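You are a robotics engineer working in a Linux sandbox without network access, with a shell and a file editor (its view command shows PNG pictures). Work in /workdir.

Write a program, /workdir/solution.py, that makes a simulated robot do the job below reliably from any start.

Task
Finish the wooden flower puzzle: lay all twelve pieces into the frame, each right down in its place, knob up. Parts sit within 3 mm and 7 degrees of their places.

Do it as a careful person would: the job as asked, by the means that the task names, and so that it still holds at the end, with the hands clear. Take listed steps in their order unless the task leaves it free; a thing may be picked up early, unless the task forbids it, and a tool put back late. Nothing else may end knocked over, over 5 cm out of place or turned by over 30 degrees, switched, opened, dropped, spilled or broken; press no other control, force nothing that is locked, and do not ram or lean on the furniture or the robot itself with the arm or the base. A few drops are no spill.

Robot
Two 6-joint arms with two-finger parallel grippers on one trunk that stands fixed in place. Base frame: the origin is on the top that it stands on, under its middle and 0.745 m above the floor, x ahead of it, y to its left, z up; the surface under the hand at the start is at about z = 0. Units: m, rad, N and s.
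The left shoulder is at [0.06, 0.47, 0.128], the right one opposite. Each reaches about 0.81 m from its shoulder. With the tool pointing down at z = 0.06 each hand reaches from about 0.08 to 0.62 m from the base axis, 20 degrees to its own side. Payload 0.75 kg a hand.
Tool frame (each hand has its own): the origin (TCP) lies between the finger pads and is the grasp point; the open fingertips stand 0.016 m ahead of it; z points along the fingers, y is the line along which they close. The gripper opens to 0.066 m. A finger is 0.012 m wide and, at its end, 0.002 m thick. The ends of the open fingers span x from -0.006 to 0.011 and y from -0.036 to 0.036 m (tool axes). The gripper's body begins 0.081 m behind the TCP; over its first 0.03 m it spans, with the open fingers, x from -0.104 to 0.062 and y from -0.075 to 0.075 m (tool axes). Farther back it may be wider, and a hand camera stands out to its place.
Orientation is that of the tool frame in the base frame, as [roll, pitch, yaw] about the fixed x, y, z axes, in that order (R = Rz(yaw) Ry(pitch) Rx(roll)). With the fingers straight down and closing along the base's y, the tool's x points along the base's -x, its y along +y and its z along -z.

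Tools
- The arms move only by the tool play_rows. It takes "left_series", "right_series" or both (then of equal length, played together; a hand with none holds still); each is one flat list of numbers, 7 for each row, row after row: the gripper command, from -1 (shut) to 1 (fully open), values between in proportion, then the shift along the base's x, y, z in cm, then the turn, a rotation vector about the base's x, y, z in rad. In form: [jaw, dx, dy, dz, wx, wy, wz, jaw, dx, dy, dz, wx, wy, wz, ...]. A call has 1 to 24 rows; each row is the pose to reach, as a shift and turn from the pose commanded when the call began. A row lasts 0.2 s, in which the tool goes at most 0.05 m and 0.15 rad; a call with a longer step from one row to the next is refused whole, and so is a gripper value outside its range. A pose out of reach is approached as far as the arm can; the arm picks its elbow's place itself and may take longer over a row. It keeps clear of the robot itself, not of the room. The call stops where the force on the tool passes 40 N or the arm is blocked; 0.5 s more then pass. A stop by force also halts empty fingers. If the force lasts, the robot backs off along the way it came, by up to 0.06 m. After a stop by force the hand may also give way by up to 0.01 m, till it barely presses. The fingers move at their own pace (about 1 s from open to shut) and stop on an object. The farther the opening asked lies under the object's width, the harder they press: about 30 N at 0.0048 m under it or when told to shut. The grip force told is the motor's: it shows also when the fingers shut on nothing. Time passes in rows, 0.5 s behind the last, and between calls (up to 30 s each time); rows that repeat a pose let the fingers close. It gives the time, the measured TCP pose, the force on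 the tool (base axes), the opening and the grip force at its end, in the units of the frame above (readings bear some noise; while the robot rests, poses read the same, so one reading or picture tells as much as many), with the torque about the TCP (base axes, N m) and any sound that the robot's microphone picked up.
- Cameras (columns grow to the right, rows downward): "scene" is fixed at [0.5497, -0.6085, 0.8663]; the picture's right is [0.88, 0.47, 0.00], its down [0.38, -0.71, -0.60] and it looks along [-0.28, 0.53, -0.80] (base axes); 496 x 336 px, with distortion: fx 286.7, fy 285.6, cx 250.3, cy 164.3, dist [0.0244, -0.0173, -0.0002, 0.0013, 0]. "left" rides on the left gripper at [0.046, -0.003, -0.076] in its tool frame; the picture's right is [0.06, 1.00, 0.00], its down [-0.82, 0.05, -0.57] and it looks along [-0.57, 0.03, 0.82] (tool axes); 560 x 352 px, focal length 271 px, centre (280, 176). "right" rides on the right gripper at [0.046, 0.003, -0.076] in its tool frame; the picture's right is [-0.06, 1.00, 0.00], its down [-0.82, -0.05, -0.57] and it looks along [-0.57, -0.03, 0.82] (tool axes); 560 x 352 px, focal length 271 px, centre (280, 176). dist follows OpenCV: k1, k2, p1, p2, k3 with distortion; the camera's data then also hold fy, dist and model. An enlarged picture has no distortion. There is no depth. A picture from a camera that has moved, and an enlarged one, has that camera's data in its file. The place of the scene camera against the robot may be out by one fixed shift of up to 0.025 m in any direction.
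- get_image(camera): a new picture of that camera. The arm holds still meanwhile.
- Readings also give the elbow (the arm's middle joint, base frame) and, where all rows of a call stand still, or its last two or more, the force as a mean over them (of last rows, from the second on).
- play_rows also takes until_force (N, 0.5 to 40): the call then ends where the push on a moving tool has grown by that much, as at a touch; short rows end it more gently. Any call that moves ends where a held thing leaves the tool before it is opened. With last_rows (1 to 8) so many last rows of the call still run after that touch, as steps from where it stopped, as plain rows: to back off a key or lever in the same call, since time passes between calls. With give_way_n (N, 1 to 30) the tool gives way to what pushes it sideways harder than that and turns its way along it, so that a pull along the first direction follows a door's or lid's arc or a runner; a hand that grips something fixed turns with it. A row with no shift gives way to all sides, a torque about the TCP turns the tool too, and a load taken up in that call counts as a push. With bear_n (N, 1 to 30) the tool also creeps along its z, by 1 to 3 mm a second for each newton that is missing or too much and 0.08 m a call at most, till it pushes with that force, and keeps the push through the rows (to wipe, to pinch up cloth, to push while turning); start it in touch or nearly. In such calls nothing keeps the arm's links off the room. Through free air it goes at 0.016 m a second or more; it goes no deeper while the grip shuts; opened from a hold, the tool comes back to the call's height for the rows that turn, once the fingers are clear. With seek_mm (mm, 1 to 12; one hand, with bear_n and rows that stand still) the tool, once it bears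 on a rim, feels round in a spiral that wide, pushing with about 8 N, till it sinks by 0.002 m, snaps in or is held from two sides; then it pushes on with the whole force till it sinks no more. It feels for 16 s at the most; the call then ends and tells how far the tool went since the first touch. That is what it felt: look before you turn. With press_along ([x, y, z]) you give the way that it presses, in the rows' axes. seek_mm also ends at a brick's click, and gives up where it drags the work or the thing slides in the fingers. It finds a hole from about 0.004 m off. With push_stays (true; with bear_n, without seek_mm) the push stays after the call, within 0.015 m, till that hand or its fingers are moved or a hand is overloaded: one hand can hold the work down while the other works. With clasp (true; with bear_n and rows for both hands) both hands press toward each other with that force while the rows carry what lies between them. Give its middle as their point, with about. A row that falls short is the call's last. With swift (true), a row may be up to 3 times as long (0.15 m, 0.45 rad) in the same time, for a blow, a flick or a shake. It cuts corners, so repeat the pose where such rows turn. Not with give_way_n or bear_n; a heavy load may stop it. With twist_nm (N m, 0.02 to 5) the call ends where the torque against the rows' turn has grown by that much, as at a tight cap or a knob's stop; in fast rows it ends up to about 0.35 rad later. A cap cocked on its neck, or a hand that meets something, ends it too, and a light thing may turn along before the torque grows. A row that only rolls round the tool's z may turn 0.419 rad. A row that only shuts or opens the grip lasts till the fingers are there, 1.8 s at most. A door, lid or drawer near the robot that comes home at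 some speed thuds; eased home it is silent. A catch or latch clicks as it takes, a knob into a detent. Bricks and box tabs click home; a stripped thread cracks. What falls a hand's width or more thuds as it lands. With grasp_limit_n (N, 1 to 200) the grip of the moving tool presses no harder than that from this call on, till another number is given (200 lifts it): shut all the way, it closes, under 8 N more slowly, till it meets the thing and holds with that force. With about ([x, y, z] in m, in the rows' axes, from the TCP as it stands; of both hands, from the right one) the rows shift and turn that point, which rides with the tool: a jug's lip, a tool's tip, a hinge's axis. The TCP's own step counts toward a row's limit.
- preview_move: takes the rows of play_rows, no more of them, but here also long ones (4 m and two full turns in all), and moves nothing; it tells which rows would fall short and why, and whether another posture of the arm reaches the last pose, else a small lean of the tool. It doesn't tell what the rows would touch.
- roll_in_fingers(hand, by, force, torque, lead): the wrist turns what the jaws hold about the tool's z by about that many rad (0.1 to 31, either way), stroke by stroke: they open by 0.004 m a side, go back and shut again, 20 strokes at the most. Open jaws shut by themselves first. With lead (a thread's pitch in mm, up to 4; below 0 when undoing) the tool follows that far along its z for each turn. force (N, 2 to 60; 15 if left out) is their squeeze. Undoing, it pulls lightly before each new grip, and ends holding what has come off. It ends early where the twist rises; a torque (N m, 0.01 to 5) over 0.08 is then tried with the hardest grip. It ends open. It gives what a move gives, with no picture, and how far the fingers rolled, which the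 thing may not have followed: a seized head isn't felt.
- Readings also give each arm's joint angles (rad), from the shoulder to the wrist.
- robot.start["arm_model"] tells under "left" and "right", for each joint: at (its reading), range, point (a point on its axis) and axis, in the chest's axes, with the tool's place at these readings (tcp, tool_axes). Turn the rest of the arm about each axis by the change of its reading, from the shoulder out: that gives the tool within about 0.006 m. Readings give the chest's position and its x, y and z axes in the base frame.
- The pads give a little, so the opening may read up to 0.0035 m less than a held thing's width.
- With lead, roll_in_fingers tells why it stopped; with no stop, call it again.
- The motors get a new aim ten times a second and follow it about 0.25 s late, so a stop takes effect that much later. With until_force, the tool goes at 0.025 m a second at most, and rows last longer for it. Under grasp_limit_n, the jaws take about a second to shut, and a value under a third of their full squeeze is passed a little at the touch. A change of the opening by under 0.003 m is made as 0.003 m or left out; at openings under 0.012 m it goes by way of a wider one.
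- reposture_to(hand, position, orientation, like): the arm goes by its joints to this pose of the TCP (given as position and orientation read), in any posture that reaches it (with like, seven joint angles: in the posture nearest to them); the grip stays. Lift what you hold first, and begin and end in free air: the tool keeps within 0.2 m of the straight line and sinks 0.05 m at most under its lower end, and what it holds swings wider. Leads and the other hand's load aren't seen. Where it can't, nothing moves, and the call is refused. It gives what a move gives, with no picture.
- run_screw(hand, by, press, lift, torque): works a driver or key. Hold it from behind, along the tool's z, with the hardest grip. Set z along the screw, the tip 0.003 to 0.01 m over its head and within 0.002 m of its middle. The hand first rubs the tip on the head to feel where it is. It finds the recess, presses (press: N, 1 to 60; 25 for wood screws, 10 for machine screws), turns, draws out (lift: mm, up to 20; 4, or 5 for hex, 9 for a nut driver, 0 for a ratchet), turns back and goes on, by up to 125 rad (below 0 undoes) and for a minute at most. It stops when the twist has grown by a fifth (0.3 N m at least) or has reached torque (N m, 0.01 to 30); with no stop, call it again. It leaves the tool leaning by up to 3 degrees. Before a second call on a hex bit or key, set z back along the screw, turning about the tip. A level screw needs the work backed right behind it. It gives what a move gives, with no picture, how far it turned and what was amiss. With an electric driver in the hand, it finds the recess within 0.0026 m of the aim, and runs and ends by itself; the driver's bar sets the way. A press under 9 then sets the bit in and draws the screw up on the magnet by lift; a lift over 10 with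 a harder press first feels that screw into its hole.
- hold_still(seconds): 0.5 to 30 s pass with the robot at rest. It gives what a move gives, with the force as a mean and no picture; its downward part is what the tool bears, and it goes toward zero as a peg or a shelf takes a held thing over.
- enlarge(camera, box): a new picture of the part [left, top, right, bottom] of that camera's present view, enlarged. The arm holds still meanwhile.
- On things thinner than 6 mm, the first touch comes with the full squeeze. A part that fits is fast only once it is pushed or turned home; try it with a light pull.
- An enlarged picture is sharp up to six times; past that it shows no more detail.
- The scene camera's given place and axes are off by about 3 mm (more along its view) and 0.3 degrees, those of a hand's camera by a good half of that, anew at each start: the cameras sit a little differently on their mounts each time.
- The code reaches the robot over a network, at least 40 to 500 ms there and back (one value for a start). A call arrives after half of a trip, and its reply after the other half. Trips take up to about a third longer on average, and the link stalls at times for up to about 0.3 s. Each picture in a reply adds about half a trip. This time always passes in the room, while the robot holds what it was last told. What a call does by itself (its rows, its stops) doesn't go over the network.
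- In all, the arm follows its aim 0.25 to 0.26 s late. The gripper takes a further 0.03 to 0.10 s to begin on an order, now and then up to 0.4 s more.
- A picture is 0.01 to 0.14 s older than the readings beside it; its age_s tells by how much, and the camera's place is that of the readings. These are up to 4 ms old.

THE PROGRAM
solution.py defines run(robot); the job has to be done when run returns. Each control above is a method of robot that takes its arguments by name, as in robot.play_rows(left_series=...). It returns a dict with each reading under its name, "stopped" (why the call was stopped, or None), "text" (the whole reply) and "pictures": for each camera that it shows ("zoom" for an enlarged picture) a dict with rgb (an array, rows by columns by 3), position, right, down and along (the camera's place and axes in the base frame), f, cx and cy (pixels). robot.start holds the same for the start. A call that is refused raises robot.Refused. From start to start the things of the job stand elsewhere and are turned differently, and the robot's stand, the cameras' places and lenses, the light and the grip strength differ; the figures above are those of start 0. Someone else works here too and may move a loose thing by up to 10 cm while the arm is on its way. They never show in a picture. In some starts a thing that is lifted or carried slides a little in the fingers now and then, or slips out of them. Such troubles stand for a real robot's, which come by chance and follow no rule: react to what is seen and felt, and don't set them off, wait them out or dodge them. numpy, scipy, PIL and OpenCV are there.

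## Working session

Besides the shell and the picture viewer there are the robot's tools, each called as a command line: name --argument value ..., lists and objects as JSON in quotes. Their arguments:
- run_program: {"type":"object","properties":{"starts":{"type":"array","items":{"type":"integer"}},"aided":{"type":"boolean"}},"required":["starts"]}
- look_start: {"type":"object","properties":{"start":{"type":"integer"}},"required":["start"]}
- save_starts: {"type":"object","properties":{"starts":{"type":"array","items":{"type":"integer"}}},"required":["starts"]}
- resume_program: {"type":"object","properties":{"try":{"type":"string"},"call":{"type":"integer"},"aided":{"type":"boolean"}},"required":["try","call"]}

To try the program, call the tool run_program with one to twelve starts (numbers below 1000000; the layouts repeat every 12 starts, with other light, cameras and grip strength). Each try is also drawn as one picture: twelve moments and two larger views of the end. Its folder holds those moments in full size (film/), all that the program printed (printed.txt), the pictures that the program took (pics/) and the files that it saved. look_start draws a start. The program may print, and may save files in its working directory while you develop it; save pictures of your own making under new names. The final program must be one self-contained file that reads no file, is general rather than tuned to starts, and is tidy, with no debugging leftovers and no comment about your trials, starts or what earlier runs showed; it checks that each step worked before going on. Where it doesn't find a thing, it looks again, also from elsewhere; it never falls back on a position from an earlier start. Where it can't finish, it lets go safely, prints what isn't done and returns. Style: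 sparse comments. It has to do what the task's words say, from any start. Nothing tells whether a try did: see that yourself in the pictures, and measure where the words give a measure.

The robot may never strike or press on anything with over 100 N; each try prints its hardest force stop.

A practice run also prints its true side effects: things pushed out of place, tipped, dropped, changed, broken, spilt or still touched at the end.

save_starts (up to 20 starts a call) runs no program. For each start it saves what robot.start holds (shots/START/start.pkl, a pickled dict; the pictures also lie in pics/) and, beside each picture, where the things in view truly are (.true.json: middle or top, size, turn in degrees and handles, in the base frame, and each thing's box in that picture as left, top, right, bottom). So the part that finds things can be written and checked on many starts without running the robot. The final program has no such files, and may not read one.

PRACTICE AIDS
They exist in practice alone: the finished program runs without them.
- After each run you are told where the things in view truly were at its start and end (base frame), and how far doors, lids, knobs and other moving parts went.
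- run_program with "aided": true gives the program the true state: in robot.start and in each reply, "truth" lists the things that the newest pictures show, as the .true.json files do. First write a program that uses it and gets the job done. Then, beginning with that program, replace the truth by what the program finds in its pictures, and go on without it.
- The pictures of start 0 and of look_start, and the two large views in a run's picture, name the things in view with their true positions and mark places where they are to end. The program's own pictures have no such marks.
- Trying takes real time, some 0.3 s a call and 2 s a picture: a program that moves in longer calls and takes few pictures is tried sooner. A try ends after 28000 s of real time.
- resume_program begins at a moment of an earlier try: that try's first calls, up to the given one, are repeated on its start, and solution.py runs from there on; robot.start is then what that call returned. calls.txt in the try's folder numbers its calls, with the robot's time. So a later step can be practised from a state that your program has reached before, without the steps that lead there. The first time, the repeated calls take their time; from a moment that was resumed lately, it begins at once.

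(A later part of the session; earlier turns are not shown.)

run_program --starts '[2,3,4,5,9,10]' --aided true

```text
start 2: the program ran to its end; ended at 1355 s after 872 calls; force stops 0; side effects: none; picture: runs/025_start2/film.png
truly, at the start (base frame, m): puzzle frame middle [0.334, -0.009, 0.009], turned -176.0 degrees; yellow petal piece middle [0.439, 0.213, 0.022], turned 81.0 degrees; yellow petal piece middle [0.36, 0.159, 0.022], turned 40.0 degrees; yellow petal piece middle [0.257, 0.384, 0.022], turned -71.0 degrees; yellow petal piece middle [0.485, -0.421, 0.019], turned 96.0 degrees; yellow petal piece middle [0.368, -0.377, 0.022], turned 103.0 degrees; yellow petal piece middle [0.23, -0.274, 0.022], turned 65.0 degrees; orange middle piece middle [0.35, -0.245, 0.022], turned -80.0 degrees; large leaf piece middle [0.394, 0.276, 0.022], turned 7.0 degrees; long leaf piece middle [0.454, -0.297, 0.022], turned 116.0 degrees; broad leaf piece middle [0.211, -0.404, 0.018], turned 110.0 degrees; small leaf piece middle [0.254, 0.243, 0.022], turned 70.0 degrees; brown stalk piece middle [0.457, 0.38, 0.022], turned -38.0 degrees; puzzle parts board middle [0.332, 0.279, 0.004], turned -90.0 degrees; puzzle pieces board middle [0.35, -0.315, 0.004], turned -90.0 degrees
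truly, at the end (base frame, m): puzzle frame middle [0.331, -0.014, 0.009], turned -176.0 degrees; yellow petal piece middle [0.229, -0.032, 0.027], turned 145.0 degrees; yellow petal piece middle [0.264, -0.015, 0.027], turned 86.0 degrees; yellow petal piece middle [0.297, -0.038, 0.027], turned 24.0 degrees; yellow petal piece middle [0.294, -0.077, 0.027], turned -34.0 degrees; yellow petal piece middle [0.226, -0.072, 0.027], turned -154.0 degrees; yellow petal piece middle [0.258, -0.094, 0.027], turned -94.0 degrees; orange middle piece middle [0.261, -0.056, 0.027], turned 146.0 degrees; large leaf piece middle [0.348, 0.061, 0.027], turned 176.0 degrees; long leaf piece middle [0.432, -0.01, 0.027], turned -68.0 degrees; broad leaf piece middle [0.374, -0.043, 0.027], turned -97.0 degrees; small leaf piece middle [0.294, 0.026, 0.027], turned 164.0 degrees; brown stalk piece middle [0.387, 0.028, 0.027], turned -138.0 degrees; puzzle pieces board middle [0.35, -0.315, 0.004], turned -90.0 degrees; puzzle parts board middle [0.332, 0.279, 0.004], turned -90.0 degrees; yellow t-shirt middle [0.305, -0.586, 0.028], its own corners (two of the hem, then the upper outer ends) [[0.242, -0.568, 0.002], [0.271, -0.655, 0.002], [0.301, -0.682, 0.001], [0.261, -0.504, 0.001]], the middle of its top edge [0.405, -0.607, 0.002], 20% lying open
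All twelve pieces lie in their places.

start 3: the program ran to its end; ended at 5737 s after 4277 calls; force stops 0; side effects: none; picture: runs/025_start3/film.png
truly, at the start (base frame, m): puzzle frame middle [0.371, -0.035, 0.009], turned 3.0 degrees; yellow petal piece middle [0.452, 0.213, 0.022], turned -3.0 degrees; yellow petal piece middle [0.348, 0.29, 0.022], turned 151.0 degrees; yellow petal piece middle [0.26, 0.369, 0.022], turned 91.0 degrees; yellow petal piece middle [0.419, -0.411, 0.022], turned 96.0 degrees; yellow petal piece middle [0.352, -0.34, 0.022], turned -3.0 degrees; yellow petal piece middle [0.233, -0.268, 0.022], turned 97.0 degrees; orange middle piece middle [0.327, -0.213, 0.022], turned 139.0 degrees; large leaf piece middle [0.342, 0.411, 0.02], turned 129.0 degrees; long leaf piece middle [0.438, -0.287, 0.022], turned -37.0 degrees; broad leaf piece middle [0.206, -0.358, 0.018], turned 46.0 degrees; small leaf piece middle [0.243, 0.273, 0.022], turned -112.0 degrees; brown stalk piece middle [0.462, 0.348, 0.021], turned -126.0 degrees; puzzle pieces board middle [0.346, -0.305, 0.004], turned -88.0 degrees; puzzle parts board middle [0.335, 0.279, 0.004], turned -90.0 degrees
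truly, at the end (base frame, m): puzzle frame middle [0.368, -0.036, 0.009], turned 3.0 degrees; yellow petal piece middle [0.441, 0.044, 0.027], turned 85.0 degrees; yellow petal piece middle [0.473, 0.021, 0.027], turned 25.0 degrees; yellow petal piece middle [0.405, 0.027, 0.027], turned 147.0 degrees; yellow petal piece middle [0.47, -0.018, 0.027], turned -35.0 degrees; yellow petal piece middle [0.434, -0.035, 0.027], turned -95.0 degrees; yellow petal piece middle [0.402, -0.013, 0.027], turned -155.0 degrees; orange middle piece middle [0.438, 0.005, 0.027], turned -95.0 degrees; large leaf piece middle [0.35, -0.11, 0.027], turned -5.0 degrees; long leaf piece middle [0.267, -0.039, 0.027], turned 112.0 degrees; broad leaf piece middle [0.325, -0.007, 0.027], turned 83.0 degrees; small leaf piece middle [0.404, -0.075, 0.027], turned -17.0 degrees; brown stalk piece middle [0.311, -0.078, 0.027], turned 42.0 degrees; puzzle pieces board middle [0.346, -0.305, 0.004], turned -88.0 degrees; puzzle parts board middle [0.335, 0.279, 0.004], turned -90.0 degrees; yellow t-shirt middle [0.305, -0.586, 0.028], its own corners (two of the hem, then the upper outer ends) [[0.242, -0.568, 0.002], [0.271, -0.655, 0.002], [0.301, -0.682, 0.001], [0.261, -0.504, 0.001]], the middle of its top edge [0.405, -0.607, 0.002], 20% lying open
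e does not show under the piece
Setback: the frame does not show under the piece
Setback: the frame does not show under the piece
Setback: the frame does not show under the piece
Setback: the frame does not show under the piece
Setback: the frame does not show under the piece
Setback: the frame does not show under the piece
Setback: the frame does not show under the piece
Setback: the frame does not show under the piece
Setback: the frame does not show under the piece
Setback: the frame does not show under the piece
Setback: the frame does not show under the piece
Setback: the frame does not show under the piece
Setback: the frame does not show under the piece
Setback: the frame does not show under the piece
Setback: the frame does not show under the piece
Setback: the frame does not show under the piece
Setback: the frame does not show under the piece
Setback: the frame does not show under the piece
Setback: the frame does not show under the piece
Setback: the frame does not show under the piece
Setback: the frame does not show under the piece
Setback: the frame does not show under the piece
Setback: the frame does not show under the piece
Setback: the frame does not show under the piece
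Setback: the frame does not show under the piece
Setback: the frame does not show under the piece
Setback: the frame does not show under the piece
Setback: the frame does not show under the piece
Setback: the frame does not show under the piece
Setback: the frame does not show under the piece
Setback: the frame does not show under the piece
Setback: the frame does not show under the piece
Setback: the frame does not show under the piece
Setback: the frame does not show under the piece
Setback: the frame does not show under the piece
Setback: the frame does not show under the piece
Setback: the frame does not show under the piece
Setback: the frame does not show under the piece
Setback: the frame does not show under the piece
Setback: the frame does not show under the piece
Setback: the frame does not show under the piece
Setback: the frame does not show under the piece
Setback: a move was cut short: out of reach
Setback: a move was cut short: out of reach
Setback: the broad leaf is not under the hand
Setback: the broad leaf is not where it was
Setback: the broad leaf is not under the hand
Setback: the frame does not show under the piece
Setback: the frame does not show under the piece
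Setback: the frame does not show under the piece
All twelve pieces lie in their places.

start 4: the program ran to its end; ended at 10803 s after 8216 calls; force stops 0; side effects: none; picture: runs/025_start4/film.png
truly, at the start (base frame, m): puzzle frame middle [0.33, 0.08, 0.009], turned -90.0 degrees; yellow petal piece middle [0.482, 0.283, 0.022], turned -166.0 degrees; yellow petal piece middle [0.356, 0.318, 0.022], turned -156.0 degrees; yellow petal piece middle [0.276, 0.514, 0.02], turned -17.0 degrees; yellow petal piece middle [0.429, -0.283, 0.022], turned 110.0 degrees; yellow petal piece middle [0.356, -0.305, 0.022], turned -78.0 degrees; yellow petal piece middle [0.083, -0.185, 0.014], turned 129.0 degrees; orange middle piece middle [0.35, -0.145, 0.022], turned -80.0 degrees; large leaf piece middle [0.357, 0.407, 0.022], turned -65.0 degrees; long leaf piece middle [0.406, -0.092, 0.022], turned -175.0 degrees; broad leaf piece middle [0.281, -0.271, 0.022], turned -143.0 degrees; small leaf piece middle [0.275, 0.376, 0.022], turned 91.0 degrees; brown stalk piece middle [0.45, 0.5, 0.022], turned 101.0 degrees; puzzle parts board middle [0.35, 0.388, 0.004], turned -86.0 degrees; puzzle pieces board middle [0.35, -0.215, 0.004], turned -90.0 degrees
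truly, at the end (base frame, m): puzzle frame middle [0.327, 0.078, 0.009], turned -91.0 degrees; yellow petal piece middle [0.347, 0.041, 0.03], turned 112.0 degrees; yellow petal piece middle [0.387, 0.036, 0.027], turned 51.0 degrees; yellow petal piece middle [0.338, -0.025, 0.027], turned -129.0 degrees; yellow petal piece middle [0.376, -0.031, 0.027], turned -69.0 degrees; yellow petal piece middle [0.324, 0.011, 0.027], turned 171.0 degrees; yellow petal piece middle [0.4, -0.001, 0.027], turned -9.0 degrees; orange middle piece middle [0.352, -0.143, 0.022], turned -80.0 degrees; large leaf piece middle [0.254, 0.101, 0.027], turned -100.0 degrees; long leaf piece middle [0.331, 0.179, 0.027], turned 17.0 degrees; broad leaf piece middle [0.359, 0.119, 0.027], turned -10.0 degrees; small leaf piece middle [0.286, 0.045, 0.027], turned -111.0 degrees; brown stalk piece middle [0.289, 0.139, 0.027], turned -52.0 degrees; yellow t-shirt middle [0.305, -0.486, 0.028], its own corners (two of the hem, then the upper outer ends) [[0.242, -0.468, 0.002], [0.271, -0.555, 0.002], [0.301, -0.582, 0.001], [0.261, -0.404, 0.001]], the middle of its top edge [0.405, -0.507, 0.002], 20% lying open; puzzle parts board middle [0.35, 0.388, 0.004], turned -86.0 degrees; puzzle pieces board middle [0.352, -0.213, 0.004], turned -90.0 degrees
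oes not show under the piece
Setback: the frame does not show under the piece
Setback: the frame does not show under the piece
Setback: the frame does not show under the piece
Setback: the frame does not show under the piece
Setback: the frame does not show under the piece
Setback: the frame does not show under the piece
Setback: the frame does not show under the piece
Setback: the frame does not show under the piece
Setback: the frame does not show under the piece
Setback: the frame does not show under the piece
Setback: the frame does not show under the piece
Setback: the frame does not show under the piece
Setback: the frame does not show under the piece
Setback: the frame does not show under the piece
Setback: the frame does not show under the piece
Setback: the frame does not show under the piece
Setback: the frame does not show under the piece
Setback: the frame does not show under the piece
Setback: the frame does not show under the piece
Setback: the frame does not show under the piece
Setback: the frame does not show under the piece
Setback: the frame does not show under the piece
Setback: the frame does not show under the piece
Setback: the frame does not show under the piece
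Setback: the frame does not show under the piece
Setback: the frame does not show under the piece
Setback: the frame does not show under the piece
Setback: the frame does not show under the piece
Setback: the frame does not show under the piece
Setback: the frame does not show under the piece
Setback: the frame does not show under the piece
Setback: the frame does not show under the piece
Setback: the frame does not show under the piece
Setback: the frame does not show under the piece
Setback: the frame does not show under the piece
Setback: the frame does not show under the piece
Setback: the frame does not show under the piece
Setback: the frame does not show under the piece
Setback: the frame does not show under the piece
Setback: the frame does not show under the piece
Setback: the frame does not show under the piece
Setback: the frame does not show under the piece
Setback: the frame does not show under the piece
Setback: the frame does not show under the piece
Setback: the frame does not show under the piece
Setback: the frame does not show under the piece
Setback: the frame does not show under the piece
Setback: the stalk does not show in the fingers
Setback: the stalk is not under the hand
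Setback: the stalk is not under the hand
Not done: petal, petal, petal, middle

start 5: the program ran to its end; ended at 1459 s after 1278 calls; force stops 0; side effects: none; picture: runs/025_start5/film.png
truly, at the start (base frame, m): puzzle frame middle [0.331, -0.028, 0.009], turned -86.0 degrees; yellow petal piece middle [0.434, 0.226, 0.022], turned -102.0 degrees; yellow petal piece middle [0.342, 0.173, 0.022], turned -120.0 degrees; yellow petal piece middle [0.208, 0.35, 0.017], turned 129.0 degrees; yellow petal piece middle [0.433, -0.358, 0.022], turned -152.0 degrees; yellow petal piece middle [0.322, -0.431, 0.022], turned -84.0 degrees; yellow petal piece middle [0.252, -0.322, 0.022], turned 63.0 degrees; orange middle piece middle [0.35, -0.245, 0.022], turned -80.0 degrees; large leaf piece middle [0.316, 0.339, 0.022], turned 45.0 degrees; long leaf piece middle [0.469, -0.289, 0.022], turned -15.0 degrees; broad leaf piece middle [0.145, -0.327, 0.014], turned 52.0 degrees; small leaf piece middle [0.132, 0.246, 0.014], turned -3.0 degrees; brown stalk piece middle [0.484, 0.356, 0.021], turned 23.0 degrees; puzzle parts board middle [0.352, 0.282, 0.004], turned -89.0 degrees; puzzle pieces board middle [0.35, -0.315, 0.004], turned -90.0 degrees
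truly, at the end (base frame, m): puzzle frame middle [0.324, -0.025, 0.009], turned -88.0 degrees; yellow petal piece middle [0.347, -0.059, 0.027], turned 114.0 degrees; yellow petal piece middle [0.387, -0.064, 0.027], turned 54.0 degrees; yellow petal piece middle [0.324, -0.092, 0.027], turned 174.0 degrees; yellow petal piece middle [0.379, -0.131, 0.027], turned -66.0 degrees; yellow petal piece middle [0.34, -0.127, 0.027], turned -126.0 degrees; yellow petal piece middle [0.403, -0.099, 0.027], turned -6.0 degrees; orange middle piece middle [0.363, -0.096, 0.027], turned 115.0 degrees; large leaf piece middle [0.25, -0.006, 0.027], turned -96.0 degrees; long leaf piece middle [0.323, 0.076, 0.027], turned 20.0 degrees; broad leaf piece middle [0.354, 0.017, 0.027], turned -8.0 degrees; small leaf piece middle [0.284, -0.061, 0.027], turned -109.0 degrees; brown stalk piece middle [0.283, 0.033, 0.027], turned -49.0 degrees; puzzle pieces board middle [0.35, -0.315, 0.004], turned -90.0 degrees; puzzle parts board middle [0.352, 0.282, 0.004], turned -89.0 degrees; yellow t-shirt middle [0.305, -0.586, 0.028], its own corners (two of the hem, then the upper outer ends) [[0.242, -0.568, 0.002], [0.271, -0.655, 0.002], [0.301, -0.682, 0.001], [0.261, -0.504, 0.001]], the middle of its top edge [0.405, -0.607, 0.002], 20% lying open
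Setback: the stalk is not under the hand
All twelve pieces lie in their places.

start 9: the program ran to its end; ended at 5488 s after 4113 calls; force stops 0; side effects: none; picture: runs/025_start9/film.png
truly, at the start (base frame, m): puzzle frame middle [0.403, -0.021, 0.009], turned 12.0 degrees; yellow petal piece middle [0.446, 0.19, 0.022], turned 45.0 degrees; yellow petal piece middle [0.362, 0.221, 0.022], turned 1.0 degrees; yellow petal piece middle [0.212, 0.332, 0.018], turned 89.0 degrees; yellow petal piece middle [0.445, -0.414, 0.022], turned -56.0 degrees; yellow petal piece middle [0.342, -0.431, 0.022], turned 69.0 degrees; yellow petal piece middle [0.213, -0.259, 0.018], turned 145.0 degrees; orange middle piece middle [0.358, -0.297, 0.022], turned 147.0 degrees; large leaf piece middle [0.349, 0.375, 0.022], turned 104.0 degrees; long leaf piece middle [0.429, -0.266, 0.022], turned -115.0 degrees; broad leaf piece middle [0.206, -0.358, 0.018], turned 180.0 degrees; small leaf piece middle [0.249, 0.256, 0.022], turned 75.0 degrees; brown stalk piece middle [0.484, 0.288, 0.022], turned 37.0 degrees; puzzle parts board middle [0.356, 0.27, 0.004], turned -85.0 degrees; puzzle pieces board middle [0.35, -0.315, 0.004], turned -90.0 degrees
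truly, at the end (base frame, m): puzzle frame middle [0.394, -0.019, 0.009], turned 14.0 degrees; yellow petal piece middle [0.487, 0.056, 0.027], turned 37.0 degrees; yellow petal piece middle [0.451, 0.072, 0.027], turned 96.0 degrees; yellow petal piece middle [0.419, 0.049, 0.027], turned 156.0 degrees; yellow petal piece middle [0.423, 0.01, 0.027], turned -144.0 degrees; yellow petal piece middle [0.459, -0.006, 0.027], turned -84.0 degrees; yellow petal piece middle [0.213, -0.259, 0.018], turned 145.0 degrees; orange middle piece middle [0.358, -0.297, 0.022], turned 147.0 degrees; large leaf piece middle [0.39, -0.096, 0.027], turned 5.0 degrees; long leaf piece middle [0.296, -0.04, 0.027], turned 122.0 degrees; broad leaf piece middle [0.347, 0.002, 0.027], turned 94.0 degrees; small leaf piece middle [0.437, -0.051, 0.027], turned -6.0 degrees; brown stalk piece middle [0.346, -0.071, 0.027], turned 52.0 degrees; puzzle pieces board middle [0.35, -0.315, 0.004], turned -90.0 degrees; yellow t-shirt middle [0.305, -0.586, 0.028], its own corners (two of the hem, then the upper outer ends) [[0.242, -0.568, 0.002], [0.271, -0.655, 0.002], [0.301, -0.682, 0.001], [0.261, -0.504, 0.001]], the middle of its top edge [0.405, -0.607, 0.002], 20% lying open; puzzle parts board middle [0.356, 0.27, 0.004], turned -85.0 degrees
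ame does not show under the piece
Setback: the frame does not show under the piece
Setback: the frame does not show under the piece
Setback: the frame does not show under the piece
Setback: the frame does not show under the piece
Setback: the frame does not show under the piece
Setback: the frame does not show under the piece
Setback: the frame does not show under the piece
Setback: the frame does not show under the piece
Setback: the frame does not show under the piece
Setback: the frame does not show under the piece
Setback: the small leaf is not under the hand
Setback: the small leaf is not where it was
Setback: the frame does not show under the piece
Setback: the frame does not show under the piece
Setback: the frame does not show under the piece
Setback: the frame does not show under the piece
Setback: the frame does not show under the piece
Setback: the frame does not show under the piece
Setback: the frame does not show under the piece
Setback: the frame does not show under the piece
Setback: the frame does not show under the piece
Setback: the frame does not show under the piece
Setback: the frame does not show under the piece
Setback: the frame does not show under the piece
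Setback: the frame does not show under the piece
Setback: the frame does not show under the piece
Setback: the frame does not show under the piece
Setback: the frame does not show under the piece
Setback: the frame does not show under the piece
Setback: the frame does not show under the piece
Setback: the frame does not show under the piece
Setback: the frame does not show under the piece
Setback: the frame does not show under the piece
Setback: the frame does not show under the piece
Setback: the frame does not show under the piece
Setback: the frame does not show under the piece
Setback: the frame does not show under the piece
Setback: the frame does not show under the piece
Setback: the frame does not show under the piece
Setback: the frame does not show under the piece
Setback: the frame does not show under the piece
Setback: the frame does not show under the piece
Setback: the frame does not show under the piece
Setback: the frame does not show under the piece
Setback: the frame does not show under the piece
Setback: the frame does not show under the piece
Setback: the frame does not show under the piece
Setback: the frame does not show under the piece
Setback: the frame does not show under the piece
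Setback: the frame does not show under the piece
Not done: petal, middle

start 10: the program ran to its end; ended at 1398 s after 1192 calls; force stops 0; side effects: none; picture: runs/025_start10/film.png
truly, at the start (base frame, m): puzzle frame middle [0.318, -0.02, 0.009], turned -89.0 degrees; yellow petal piece middle [0.443, 0.198, 0.022], turned 43.0 degrees; yellow petal piece middle [0.359, 0.209, 0.022], turned -157.0 degrees; yellow petal piece middle [0.241, 0.389, 0.022], turned 71.0 degrees; yellow petal piece middle [0.468, -0.381, 0.022], turned 8.0 degrees; yellow petal piece middle [0.402, -0.427, 0.022], turned 89.0 degrees; yellow petal piece middle [0.154, -0.292, 0.014], turned 58.0 degrees; orange middle piece middle [0.363, -0.295, 0.022], turned -87.0 degrees; large leaf piece middle [0.381, 0.336, 0.022], turned 67.0 degrees; long leaf piece middle [0.442, -0.3, 0.022], turned -154.0 degrees; broad leaf piece middle [0.268, -0.367, 0.022], turned -108.0 degrees; small leaf piece middle [0.272, 0.263, 0.022], turned 72.0 degrees; brown stalk piece middle [0.487, 0.331, 0.02], turned 117.0 degrees; puzzle parts board middle [0.355, 0.279, 0.004], turned -87.0 degrees; puzzle pieces board middle [0.35, -0.315, 0.004], turned -90.0 degrees
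truly, at the end (base frame, m): puzzle frame middle [0.316, -0.015, 0.009], turned -89.0 degrees; yellow petal piece middle [0.377, -0.055, 0.027], turned 53.0 degrees; yellow petal piece middle [0.314, -0.081, 0.027], turned 173.0 degrees; yellow petal piece middle [0.338, -0.05, 0.027], turned 113.0 degrees; yellow petal piece middle [0.392, -0.091, 0.027], turned -7.0 degrees; yellow petal piece middle [0.329, -0.118, 0.027], turned -127.0 degrees; yellow petal piece middle [0.368, -0.123, 0.027], turned -67.0 degrees; orange middle piece middle [0.353, -0.087, 0.027], turned 113.0 degrees; large leaf piece middle [0.242, 0.006, 0.027], turned -97.0 degrees; long leaf piece middle [0.317, 0.086, 0.027], turned 19.0 degrees; broad leaf piece middle [0.347, 0.027, 0.027], turned -9.0 degrees; small leaf piece middle [0.275, -0.05, 0.027], turned -110.0 degrees; brown stalk piece middle [0.276, 0.044, 0.027], turned -50.0 degrees; puzzle pieces board middle [0.35, -0.315, 0.004], turned -90.0 degrees; puzzle parts board middle [0.354, 0.279, 0.004], turned -87.0 degrees; yellow t-shirt middle [0.305, -0.586, 0.028], its own corners (two of the hem, then the upper outer ends) [[0.242, -0.568, 0.002], [0.271, -0.655, 0.002], [0.301, -0.682, 0.001], [0.261, -0.504, 0.001]], the middle of its top edge [0.405, -0.607, 0.002], 20% lying open
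Setback: the broad leaf is not where it was
Setback: the stalk is not under the hand
Setback: the petal is not where it was
All twelve pieces lie in their places.
```

```bash
cd /workdir; for s in 2 3 4 5 9 10; do echo == $s; tail -1 runs/025_start$s/notes.txt | cut -c1-200; grep SETBACK runs/025_start$s/notes.txt | sed 's/.*SETBACK//' | sort | uniq -c; done; df -h . | tail -1; du -sh runs
```

```text
== 2
[199 1355s] END cpu 151 real 1722 calls 872
== 3
[1024 5737s] END cpu 968 real 6797 calls 4277
      2  the broad leaf is not under the hand
      1  the broad leaf is not where it was
     57  the frame does not show under the piece
== 4
[1649 10803s] END cpu 1517 real 11691 calls 8216
    100  the frame does not show under the piece
      1  the stalk does not show in the fingers
      2  the stalk is not under the hand
== 5
[296 1459s] END cpu 215 real 1934 calls 1278
      1  the stalk is not under the hand
== 9
[970 5488s] END cpu 783 real 6287 calls 4113
     53  the frame does not show under the piece
      1  the small leaf is not under the hand
      1  the small leaf is not where it was
== 10
[290 1398s] END cpu 198 real 1861 calls 1192
      1  the broad leaf is not where it was
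      1  the petal is not where it was
      1  the stalk is not under the hand
/dev/vda        252G  5.3G   76G   7% /
3.9G	runs
```

```bash
cd /workdir && for s in 3 4 9; do echo == $s; n=$(grep -n -m1 "SETBACK the frame does not show under" runs/025_start$s/notes.txt | cut -d: -f1); sed -n "$((n-16)),$((n+8))p" runs/025_start$s/notes.txt | cut -c1-220; done
```

```text
== 3
[13 80s] sighted right 7 0.65 [369.8 -39.1  18. ] [ -4.4   0.7  -2.5 -20.9  32.9 -10.4]
[19 101s] survey [('middle', 0.66, [320.0, -214.0]), ('petal', 0.65, [345.0, -341.0]), ('long leaf', 0.72, [428.0, -287.0]), ('petal', 0.67, [413.0, -416.0]), ('broad leaf', 0.65, [198.0, -362.0]), ('petal', 0.68, [228.0
[25 120s] survey [('middle', 0.66, [320.0, -214.0]), ('petal', 0.65, [345.0, -341.0]), ('long leaf', 0.72, [428.0, -287.0]), ('petal', 0.67, [413.0, -416.0]), ('broad leaf', 0.65, [198.0, -362.0]), ('petal', 0.68, [228.0
[27 126s] inspect large leaf 0.65 144 [ 0.5 -0.6  2.1  1.1  3.5 -2.9]
[27 126s] ===== large leaf 0 left 50.02 right False [300.   13.8]
[28 138s] pick 32 0.72 124 [-0.6 -0.1  0.2  0.8  1.2  2.1] [ -1.    0.7   1.9 -10.5  -0.7   0.9]
[29 143s] pick 0 0.67 104 [ 0.1  0.   0.3  2.7 -1.6  2.9] [-0.7 -1.2  0.6  7.7  1.  -2.1]
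[30 150s] held 0.47 52 change [-0.3 -0.2  0.4  1.4  7.3 -0.9] knob [ 1.6 -0.3  7.9] axis [-127.5    9.1]
[31 150s] track 1 0.85 27 [-1.  -0.7  1.3  0.6 -0.4  0.9]
[32 157s] search 0.51 318
[33 164s] held 0.46 52 change [-0.   0.   0.   1.9 -2.   0.8] knob [ 1.6 -0.3  7.8] axis [-127.5    6.3]
[34 164s] track 1 0.83 38 [-0.6 -0.6  1.2  0.6  0.3 -0. ]
[35 172s] search 0.52 318
[36 179s] held 0.47 52 change [ 0.  -0.1 -0.2 -1.3 -1.9  0.7] knob [ 1.6 -0.3  8. ] axis [-125.2    5.8]
[37 179s] track 1 0.84 38 [-0.7 -0.4  1.3  2.  -1.   4. ]
[38 186s] search 0.52 319
[38 186s] SETBACK the frame does not show under the piece
[38 214s] descent a(-1.1 0.5 z32.1 y-2 t-13 F0) a(-2.8 0.7 z27.4 y-1 t2 F-2) a(-2.1 0.2 z25.1 y0 t4 F0) a(0.5 -0.3 z23.5 y-1 t-3 F0) a(1.8 -0.7 z22.1 y-1 t-7 F1) a(3.7 -0.8 z20.9 y2 t-12 F2) a(1.4 -0.7 z18.1 y-0 t-6 F1) 
[40 223s] inspect large leaf 0.64 140 [-0.9 -0.2 -0.2 -3.1  4.1 -5.9]
[40 223s] ===== large leaf 0 left 50.02 right False [300.   13.8]
[41 235s] pick 32 0.72 126 [-0.5 -0.  -0.1  3.5  3.4  2. ] [-0.7 -0.9  1.  -3.8  1.6  1.2]
[42 240s] pick 0 0.68 102 [ 0.2 -0.1 -0.   2.  -4.6  4.5] [-1.2  1.   2.4 -9.9 -1.  -1.9]
[43 248s] held 0.48 53 change [-0.  -0.6  0.9  0.7  1.9 -6.4] knob [ 2.8 -0.4  6. ] axis [-124.     3.2]
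[44 248s] track 1 0.85 24 [-0.5 -0.4  1.1  0.6 -0.2  0.9]
[45 255s] search 0.52 324
== 4
[34 173s] descent e(-0.5 -1.0 z0.8 y10 t6 F4) e(-0.5 -1.0 z0.8 y10 t6 F-1) | tilt [6.8 3.8]
[35 181s] track 1 0.71 552 [-0.5 -0.3  0.2  1.   2.5 -0.1]
[36 181s] check! large leaf 0 0.43 0.48 110 2.7 [  0.5   0.4   0.8  -5.3  -0.1 -10.7]
[38 190s] inspect long leaf 0.67 129 [  3.6   2.6  -8.7 -33.5 -29.7 -12.7]
[38 190s] ===== long leaf 1 right 50.01 left False [60.  0.]
[39 202s] pick 32 0.68 124 [ 0.7  0.8 -0.5 -6.3 -5.   0.3] [ 0.2 -0.3  0.8  0.7  0.6 -0.7]
[40 205s] pick 0 0.63 109 [-0.5 -0.2  0.4 -6.7  2.6 -1.4] [ 2.   0.6 -0.4 -1.1  4.8 -0.6]
[41 214s] held 0.71 58 change [  1.8   0.4   0.3   8.7   6.7 -12.8] knob [ 4.  -1.5  6.1] axis [  9.5 -16.5]
[42 214s] track 1 0.78 15 [ 0.3  0.3  0.5  0.4  0.4 -2.9]
[43 220s] search 0.59 340
[44 227s] held 0.74 58 change [ 0.   0.  -0.   2.7 -0.9 -0. ] knob [ 4.  -1.5  6.2] axis [ 10.7 -13.9]
[45 227s] track 1 0.78 16 [-0.7 -0.2  0.4  0.  -0.4 -1.1]
[46 233s] search 0.6 340
[47 240s] held 0.75 58 change [ 0.  -0.   0.1 -2.2 -1.4  0.1] knob [ 4.  -1.5  6.1] axis [  8.1 -14.6]
[48 240s] track 1 0.8 14 [-0.3 -0.1 -0.4  0.8  0.  -2.2]
[49 247s] search 0.57 342
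[49 247s] SETBACK the frame does not show under the piece
[49 272s] descent a(-3.6 -1.1 z34.7 y7 t-2 F0) a(-2.1 -1.1 z32.2 y2 t-4 F0) a(0.1 -0.2 z30.5 y0 t-7 F0) a(1.1 -0.3 z29.1 y-0 t-11 F1) a(2.1 0.1 z27.5 y-0 t-15 F3) a(1.6 0.0 z26.2 y-7 t-13 F3) a(-0.4 0.3 z21.8 y-6 t-3 F0)
[51 280s] inspect long leaf 0.67 130 [ 1.3  0.6 -0.5 -6.3 -3.   0.8]
[51 280s] ===== long leaf 1 right 50.01 left False [60.  0.]
[52 293s] pick 32 0.67 126 [ 0.4  0.8  0.2 -5.1  1.8 -2.2] [ 0.1 -1.2 -0.1  6.7  2.5  3.3]
[53 298s] pick 0 0.62 109 [ 0.4 -0.2  0.1 -3.2 -0.7  0.6] [ 1.7  0.5 -2.2  0.6  2.1  0.9]
[54 304s] held 0.68 58 change [ 1.1  1.1 -0.3 20.9  8.6  5.5] knob [ 3.  -1.4  9.5] axis [25.   7.2]
[55 304s] track 1 0.77 23 [-0.8  0.4  0.7 -1.4 -1.4 -0.7]
[56 311s] search 0.63 335
== 9
[14 89s] sighted right 7 1.17 [405.6 -21.8  18. ] [-19.1  -2.    0.5  38.4  -8.   38.5]
[20 111s] survey [('petal', 0.67, [217.0, -257.0]), ('middle', 0.6, [360.0, -294.0]), ('long leaf', 0.68, [434.0, -259.0]), ('petal', 0.71, [443.0, -409.0]), ('petal', 0.61, [342.0, -430.0]), ('broad leaf', 0.62, [211.0,
[26 132s] survey [('petal', 0.67, [217.0, -257.0]), ('middle', 0.6, [360.0, -294.0]), ('long leaf', 0.68, [434.0, -259.0]), ('petal', 0.71, [443.0, -409.0]), ('petal', 0.61, [342.0, -430.0]), ('broad leaf', 0.62, [211.0,
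[28 138s] inspect large leaf 0.62 145 [-2.7  0.5 -0.5 18.5  0.5  0.1]
[28 138s] ===== large leaf 0 left 50.0 right False [300.   0.]
[29 154s] pick 32 0.44 133 [-0.1  0.1 -0.3 13.  -3.1  0.1] [ 2.4 -2.  -1.   1.3  4.6 -2.2]
[30 160s] pick 0 0.46 101 [ -0.2  -0.    0.3 -19.3   0.9   0.6] [ 3.2  0.2  0.8 -0.8  1.8 -9.7]
[31 169s] held 0.51 46 change [  0.1  -1.7   0.7 -27.7  11.5   3.4] knob [ 3.3 -0.6  5.9] axis [-29.7  -7.3]
[32 169s] track 1 0.57 17 [ 0.7 -2.5  0.4  0.9  0.7  1.5]
[33 172s] search 0.51 334
[34 176s] held 0.52 44 change [  0.1  -0.5   1.5 -23.6 -35.7  -8.9] knob [ 3.6 -0.3  4.4] axis [-43.4  33.3]
[35 176s] track 1 0.57 20 [ 0.8 -3.5  0.6 -0.5  0.7 -2.3]
[36 180s] search 0.51 345
[37 184s] held 0.49 44 change [ 0.   0.  -0.1 16.1  5.2  2.2] knob [ 3.7 -0.4  4.5] axis [-29.1  24.1]
[38 184s] track 1 0.51 24 [ 0.5 -3.8  0.8 -1.1  0.7 -3.5]
[39 187s] search 0.5 341
[39 187s] SETBACK the frame does not show under the piece
[39 214s] descent a(3.0 0.2 z32.1 y-3 t-11 F0) a(1.7 0.3 z30.2 y-2 t-10 F1) a(0.8 0.8 z28.2 y-2 t-6 F1) a(1.2 -0.0 z26.2 y-2 t-6 F1) a(0.3 -0.4 z23.7 y-1 t-6 F1) a(-0.1 -0.5 z21.3 y-1 t-6 F1) a(-0.3 -0.4 z18.2 y-1 t-6 F-
[41 225s] inspect large leaf 0.54 132 [-2.6 -0.6 -1.5 -3.9 13.3 -4.1]
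[41 225s] ===== large leaf 0 left 50.0 right False [300.   0.]
[42 239s] pick 32 0.43 130 [-0.4  0.  -0.  13.2 -2.3 -0.4] [ 1.6 -1.9 -1.6  2.4  4.6 -8.1]
[43 242s] pick 0 0.46 97 [ -0.2   0.3  -0.1 -17.1   2.9   0.7] [ 2.4 -0.5 -1.3  2.1 -1.1  0.8]
[44 252s] held 0.52 51 change [-0.  -2.5  1.2  5.9 19.3  8. ] knob [ 5.5 -0.9  5.6] axis [ -2.3 -18.1]
[45 252s] track 1 0.56 20 [ 0.2 -3.2  1.2  1.   1.7  1.6]
[46 255s] search 0.48 384
```

```bash
cd /workdir; ls; wc -l src/*.py dev/hooks.py; cat src/a_*.py src/b_*.py
```

```text
__pycache__
backup
dev
old
pics
runs
shots
solution.py
src
start0
  121 src/a_geometry.py
   90 src/b_puzzle.py
  258 src/c_vision.py
  128 src/d_pieces.py
  229 src/e_arm.py
  202 src/f_scene.py
  130 src/g_plan.py
  512 src/h_job.py
   46 dev/hooks.py
 1716 total
"""Lays the twelve pieces of the wooden flower puzzle into their frame. Lengths are in mm."""
import copy
from functools import cache

import cv2
import numpy as np
from numpy.lib.stride_tricks import sliding_window_view
from scipy.optimize import least_squares, linear_sum_assignment, minimize
from scipy.spatial.transform import Rotation


class Setback(Exception):
    """A step did not work out."""


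# ---------------------------------------------------------------- poses and polygons


def pose(shift=(0, 0, 0), turn=(0, 0, 0)):
    T = np.eye(4)
    T[:3, :3] = cv2.Rodrigues(np.array(turn, float))[0]
    T[:3, 3] = shift
    return T


def flat(x, y, yaw, z=0.0):
    return pose((x, y, z), (0, 0, yaw))


def inv(T):
    out = np.eye(4)
    out[:3, :3] = T[:3, :3].T
    out[:3, 3] = -T[:3, :3].T @ T[:3, 3]
    return out


def apply(T, points):
    return np.asarray(points, float) @ T[:3, :3].T + T[:3, 3]


def rotvec(T):
    return Rotation.from_matrix(T[:3, :3]).as_rotvec()


def twist(T):
    return np.r_[T[:3, 3], rotvec(T)]


def difference(A, B):
    """Shift and turn from B to A, in the outer axes."""
    return np.r_[A[:3, 3] - B[:3, 3], rotvec(A @ inv(B))]


def yaw_of(T):
    return np.arctan2(T[1, 0] - T[0, 1], T[0, 0] + T[1, 1])


def tilt_of(T):
    return np.arccos(np.clip(T[2, 2], -1, 1))


def levelled(T, z):
    return flat(T[0, 3], T[1, 3], yaw_of(T), z)


def raised(T, height):
    return pose((0, 0, height)) @ T


def distance(A, B):
    return np.hypot(*(A[:2, 3] - B[:2, 3]))


def wrap(angle, period=2 * np.pi):
    return (angle + period / 2) % period - period / 2


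def unit(v):
    return v / np.maximum(np.linalg.norm(v, axis=-1, keepdims=True), 1e-9)


def lift(points, z=0.0):
    return np.c_[points, np.full(len(points), z)]


def put(T, polygon):
    return apply(T, lift(polygon))[:, :2]


def polar(radius, degrees):
    return np.c_[radius * np.cos(np.radians(degrees)), radius * np.sin(np.radians(degrees))]


def outward(tangent):
    return tangent[..., ::-1] * [1, -1]


def shrunk(polygon, by):
    after = outward(unit(np.roll(polygon, -1, 0) - polygon))
    before = np.roll(after, 1, 0)
    return polygon - by * (before + after) / (1 + (before * after).sum(1, keepdims=True))


def depth_in(polygon, points):
    contour = polygon.astype('f4')
    return np.array([cv2.pointPolygonTest(contour, (float(p[0]), float(p[1])), True) for p in points])


def walk(polygon, step, closed=True, margin=0.8):
    """Points along the sides of a polygon, and their outward normals."""
    points, normals = [], []
    for a, b in zip(polygon, np.roll(polygon, -1, 0) if closed else polygon[1:]):
        length = np.linalg.norm(b - a) - 2 * margin
        if length > 0.3:
            count = max(1, round(length / step))
            for s in margin + (np.arange(count) + 0.5) * length / count:
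                points.append(a + unit(b - a) * s)
                normals.append(outward(unit(b - a)))
    return np.array(points), np.array(normals)


# ---------------------------------------------------------------- the puzzle
# Frame axes: origin in the middle of the top face, x toward the flower.
# Piece axes: origin on the top face under the knob, x toward the tip.

FRAME_HEIGHT, RECESS_DEPTH, BOARD_HEIGHT = 18.0, 5.4, 8.0
THICKNESS, CLEARANCE, LINE_INSET, LINE_WIDTH = 7.0, 0.5, 0.72, 0.65
KNOB_HEIGHT, KNOB_NECK, KNOB_RADIUS, KNOB_ROUNDING = 19.7, 8.5, 6.0, 1.6
SOLE = pose((0, 0, -THICKNESS))
FRAME_OUTLINE = np.array([(-140, -105), (140, -105), (140, 105), (-140, 105)], float)
STEMS = [((-3.7, 0), (20, 10.7)), ((-46, -0.3), (-48.8, -17.7)), ((-88.5, -36.7), (-85.5, -45)),
         ((-78.2, -59.7), (-69.8, -68.3)), ((-18.5, -14), (9.5, -31.5))]
CLOUDS = [(-123.5, 90.5, 14, 4.9), (-106.3, 86.3, 17, 5.8), (106.7, 94.8, 11.3, 3.9), (120.7, 90.6, 12.8, 4.4),
          (102.7, -69.5, 29.7, 6.5)]


def colour(*rgb):
    return np.log(np.array(rgb, float) + 20)


CREAM, PEACH, PINK, CLOUD = colour(235, 226, 212), colour(228, 180, 140), colour(232, 122, 148), colour(238, 234, 224)
FLOOR, WALL, INK, TABLE = colour(215, 185, 130), colour(135, 100, 60), colour(90, 70, 60), colour(150, 152, 147)
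LINE, KNOB, AROUND = colour(70, 60, 45), colour(175, 125, 85), colour(160, 140, 110)
PAINT = {'yellow': colour(215, 185, 55), 'orange': colour(225, 135, 70), 'green': colour(90, 160, 80),
         'brown': colour(150, 92, 58)}


def wave(x):
    return -16.8 + 2.9 * np.sin(x * np.pi / 20)


def print_colour(points):
    k = np.clip(points[:, 1:2] / 105, 0, 1)
    return np.where(points[:, 1:2] < wave(points[:, :1]), PINK, CREAM * (1 - k) + PEACH * k)


class Kind:
    """A shape of piece: the dark line printed round its face, other prints, and its places in the frame.
    It goes into its recess tipped toward `lead` (degrees) by `tilt`, and `short` of its place."""

    def __init__(self, name, paint, line, places, tilt, short, lead=0.0, marks=(), dots=(), symmetry=1):
        self.name, self.paint, self.line, self.places = name, paint, line, places
        self.marks, self.dots, self.symmetry = np.array(marks, float), dots, symmetry
        self.outline = shrunk(line, -LINE_INSET)
        self.radius = np.linalg.norm(self.outline, axis=1).max()
        self.lead = x, y = polar(1.0, np.array([lead]))[0]
        self.entry = SOLE @ pose((-short * x, -short * y, 0), (-tilt * y, tilt * x, 0)) @ inv(SOLE)

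    def recess(self, place):
        return put(place, shrunk(self.outline, -CLEARANCE))


def seat(x, y, degrees):
    return flat(x, y, np.radians(degrees), THICKNESS - RECESS_DEPTH)


def mirrored(x, y):
    return np.array([(a, -b) for a, b in zip(x, y)] + [(a, b) for a, b in zip(x[::-1], y[::-1]) if b], float)


def leaf(name, place, x, y):
    length = x[-1] - x[0] + 0.95
    veins = [((x[0] + 1, 0), (0.52 * length, 0))]
    veins += [((at * length, 0), ((at + 0.148) * length, side * 0.56 * max(y))) for at in (-0.3, -0.1, 0.1) for side in (-1, 1)]
    return Kind(name, 'green', mirrored(x, y), [place], 4.2 / x[-1], 3.0, marks=veins)


FLOWER = seat(72.08, 36.04, 22.0)
PETAL = Kind('petal', 'yellow', mirrored([-17.9, 0.4, 9.6, 16.31, 22.01], [9.93, 20.53, 17.63, 10.6, 0]),
             [FLOWER @ flat(0, 0, k * np.pi / 3) @ pose((37.2, 0, 0)) for k in range(6)], 0.16, 1.8,
             marks=[((8.9, 4.9), (13.95, 5.9)), ((10.0, 0), (16.9, 0)), ((8.9, -4.9), (13.95, -5.9))])
MIDDLE = Kind('middle', 'orange', polar(19.92, np.arange(30, 390, 60)), [FLOWER], 0.17, 2.0,
              dots=polar(12.35, np.arange(0, 360, 30)), symmetry=6)
STALK = Kind('stalk', 'brown', np.array([
    (39.12, 1.25), (11.76, 4.98), (-15.92, 6.13), (-43.2, 4.18), (-69.59, -1.23), (-69.61, -16.35), (-43.5, -9.72),
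    (-15.68, -6.38), (11.58, -6.28), (39.7, -8.81), (65.17, -13.12), (65.18, -4.51)]),
    [seat(-60.78, -33.84, 38.95)], 0.15, 1.5, lead=90)
LEAVES = [leaf('large leaf', seat(-29.03, -73.04, -8.0), [-35.99, -30.92, -21.61, -7.8, 8.4, 27.94, 50.27],
               [3.57, 10.57, 16.24, 18.99, 17.48, 11.1, 0.46]),
          leaf('long leaf', seat(-98.9, -4.14, 108.0), [-32.79, -28.3, -19.68, -7.13, 7.86, 25.51, 45.76],
               [2.62, 7.64, 12.06, 14.05, 12.85, 8.16, 0.15]),
          leaf('broad leaf', seat(-41.92, 26.02, 80.0), [-25.1, -21.56, -15.18, -5.45, 5.9, 19.65, 35.11],
               [3.52, 9.78, 14.94, 17.48, 16.08, 10.07, 0.42]),
          leaf('small leaf', seat(29.97, -40.0, -20.0), [-20.87, -18.05, -12.59, -4.63, 4.82, 16.23, 29.4],
               [2.35, 6.6, 10.22, 11.97, 11.01, 6.91, 0.05])]
KINDS = LEAVES + [STALK, PETAL, MIDDLE]
LOBE = shrunk(PETAL.outline, -CLEARANCE / 2)[1:7]
RECESSES = [k.recess(k.places[0]) for k in LEAVES + [STALK]]
RECESSES.append(shrunk(np.vstack([put(T, LOBE) for T in PETAL.places]), -CLEARANCE / 2))
```

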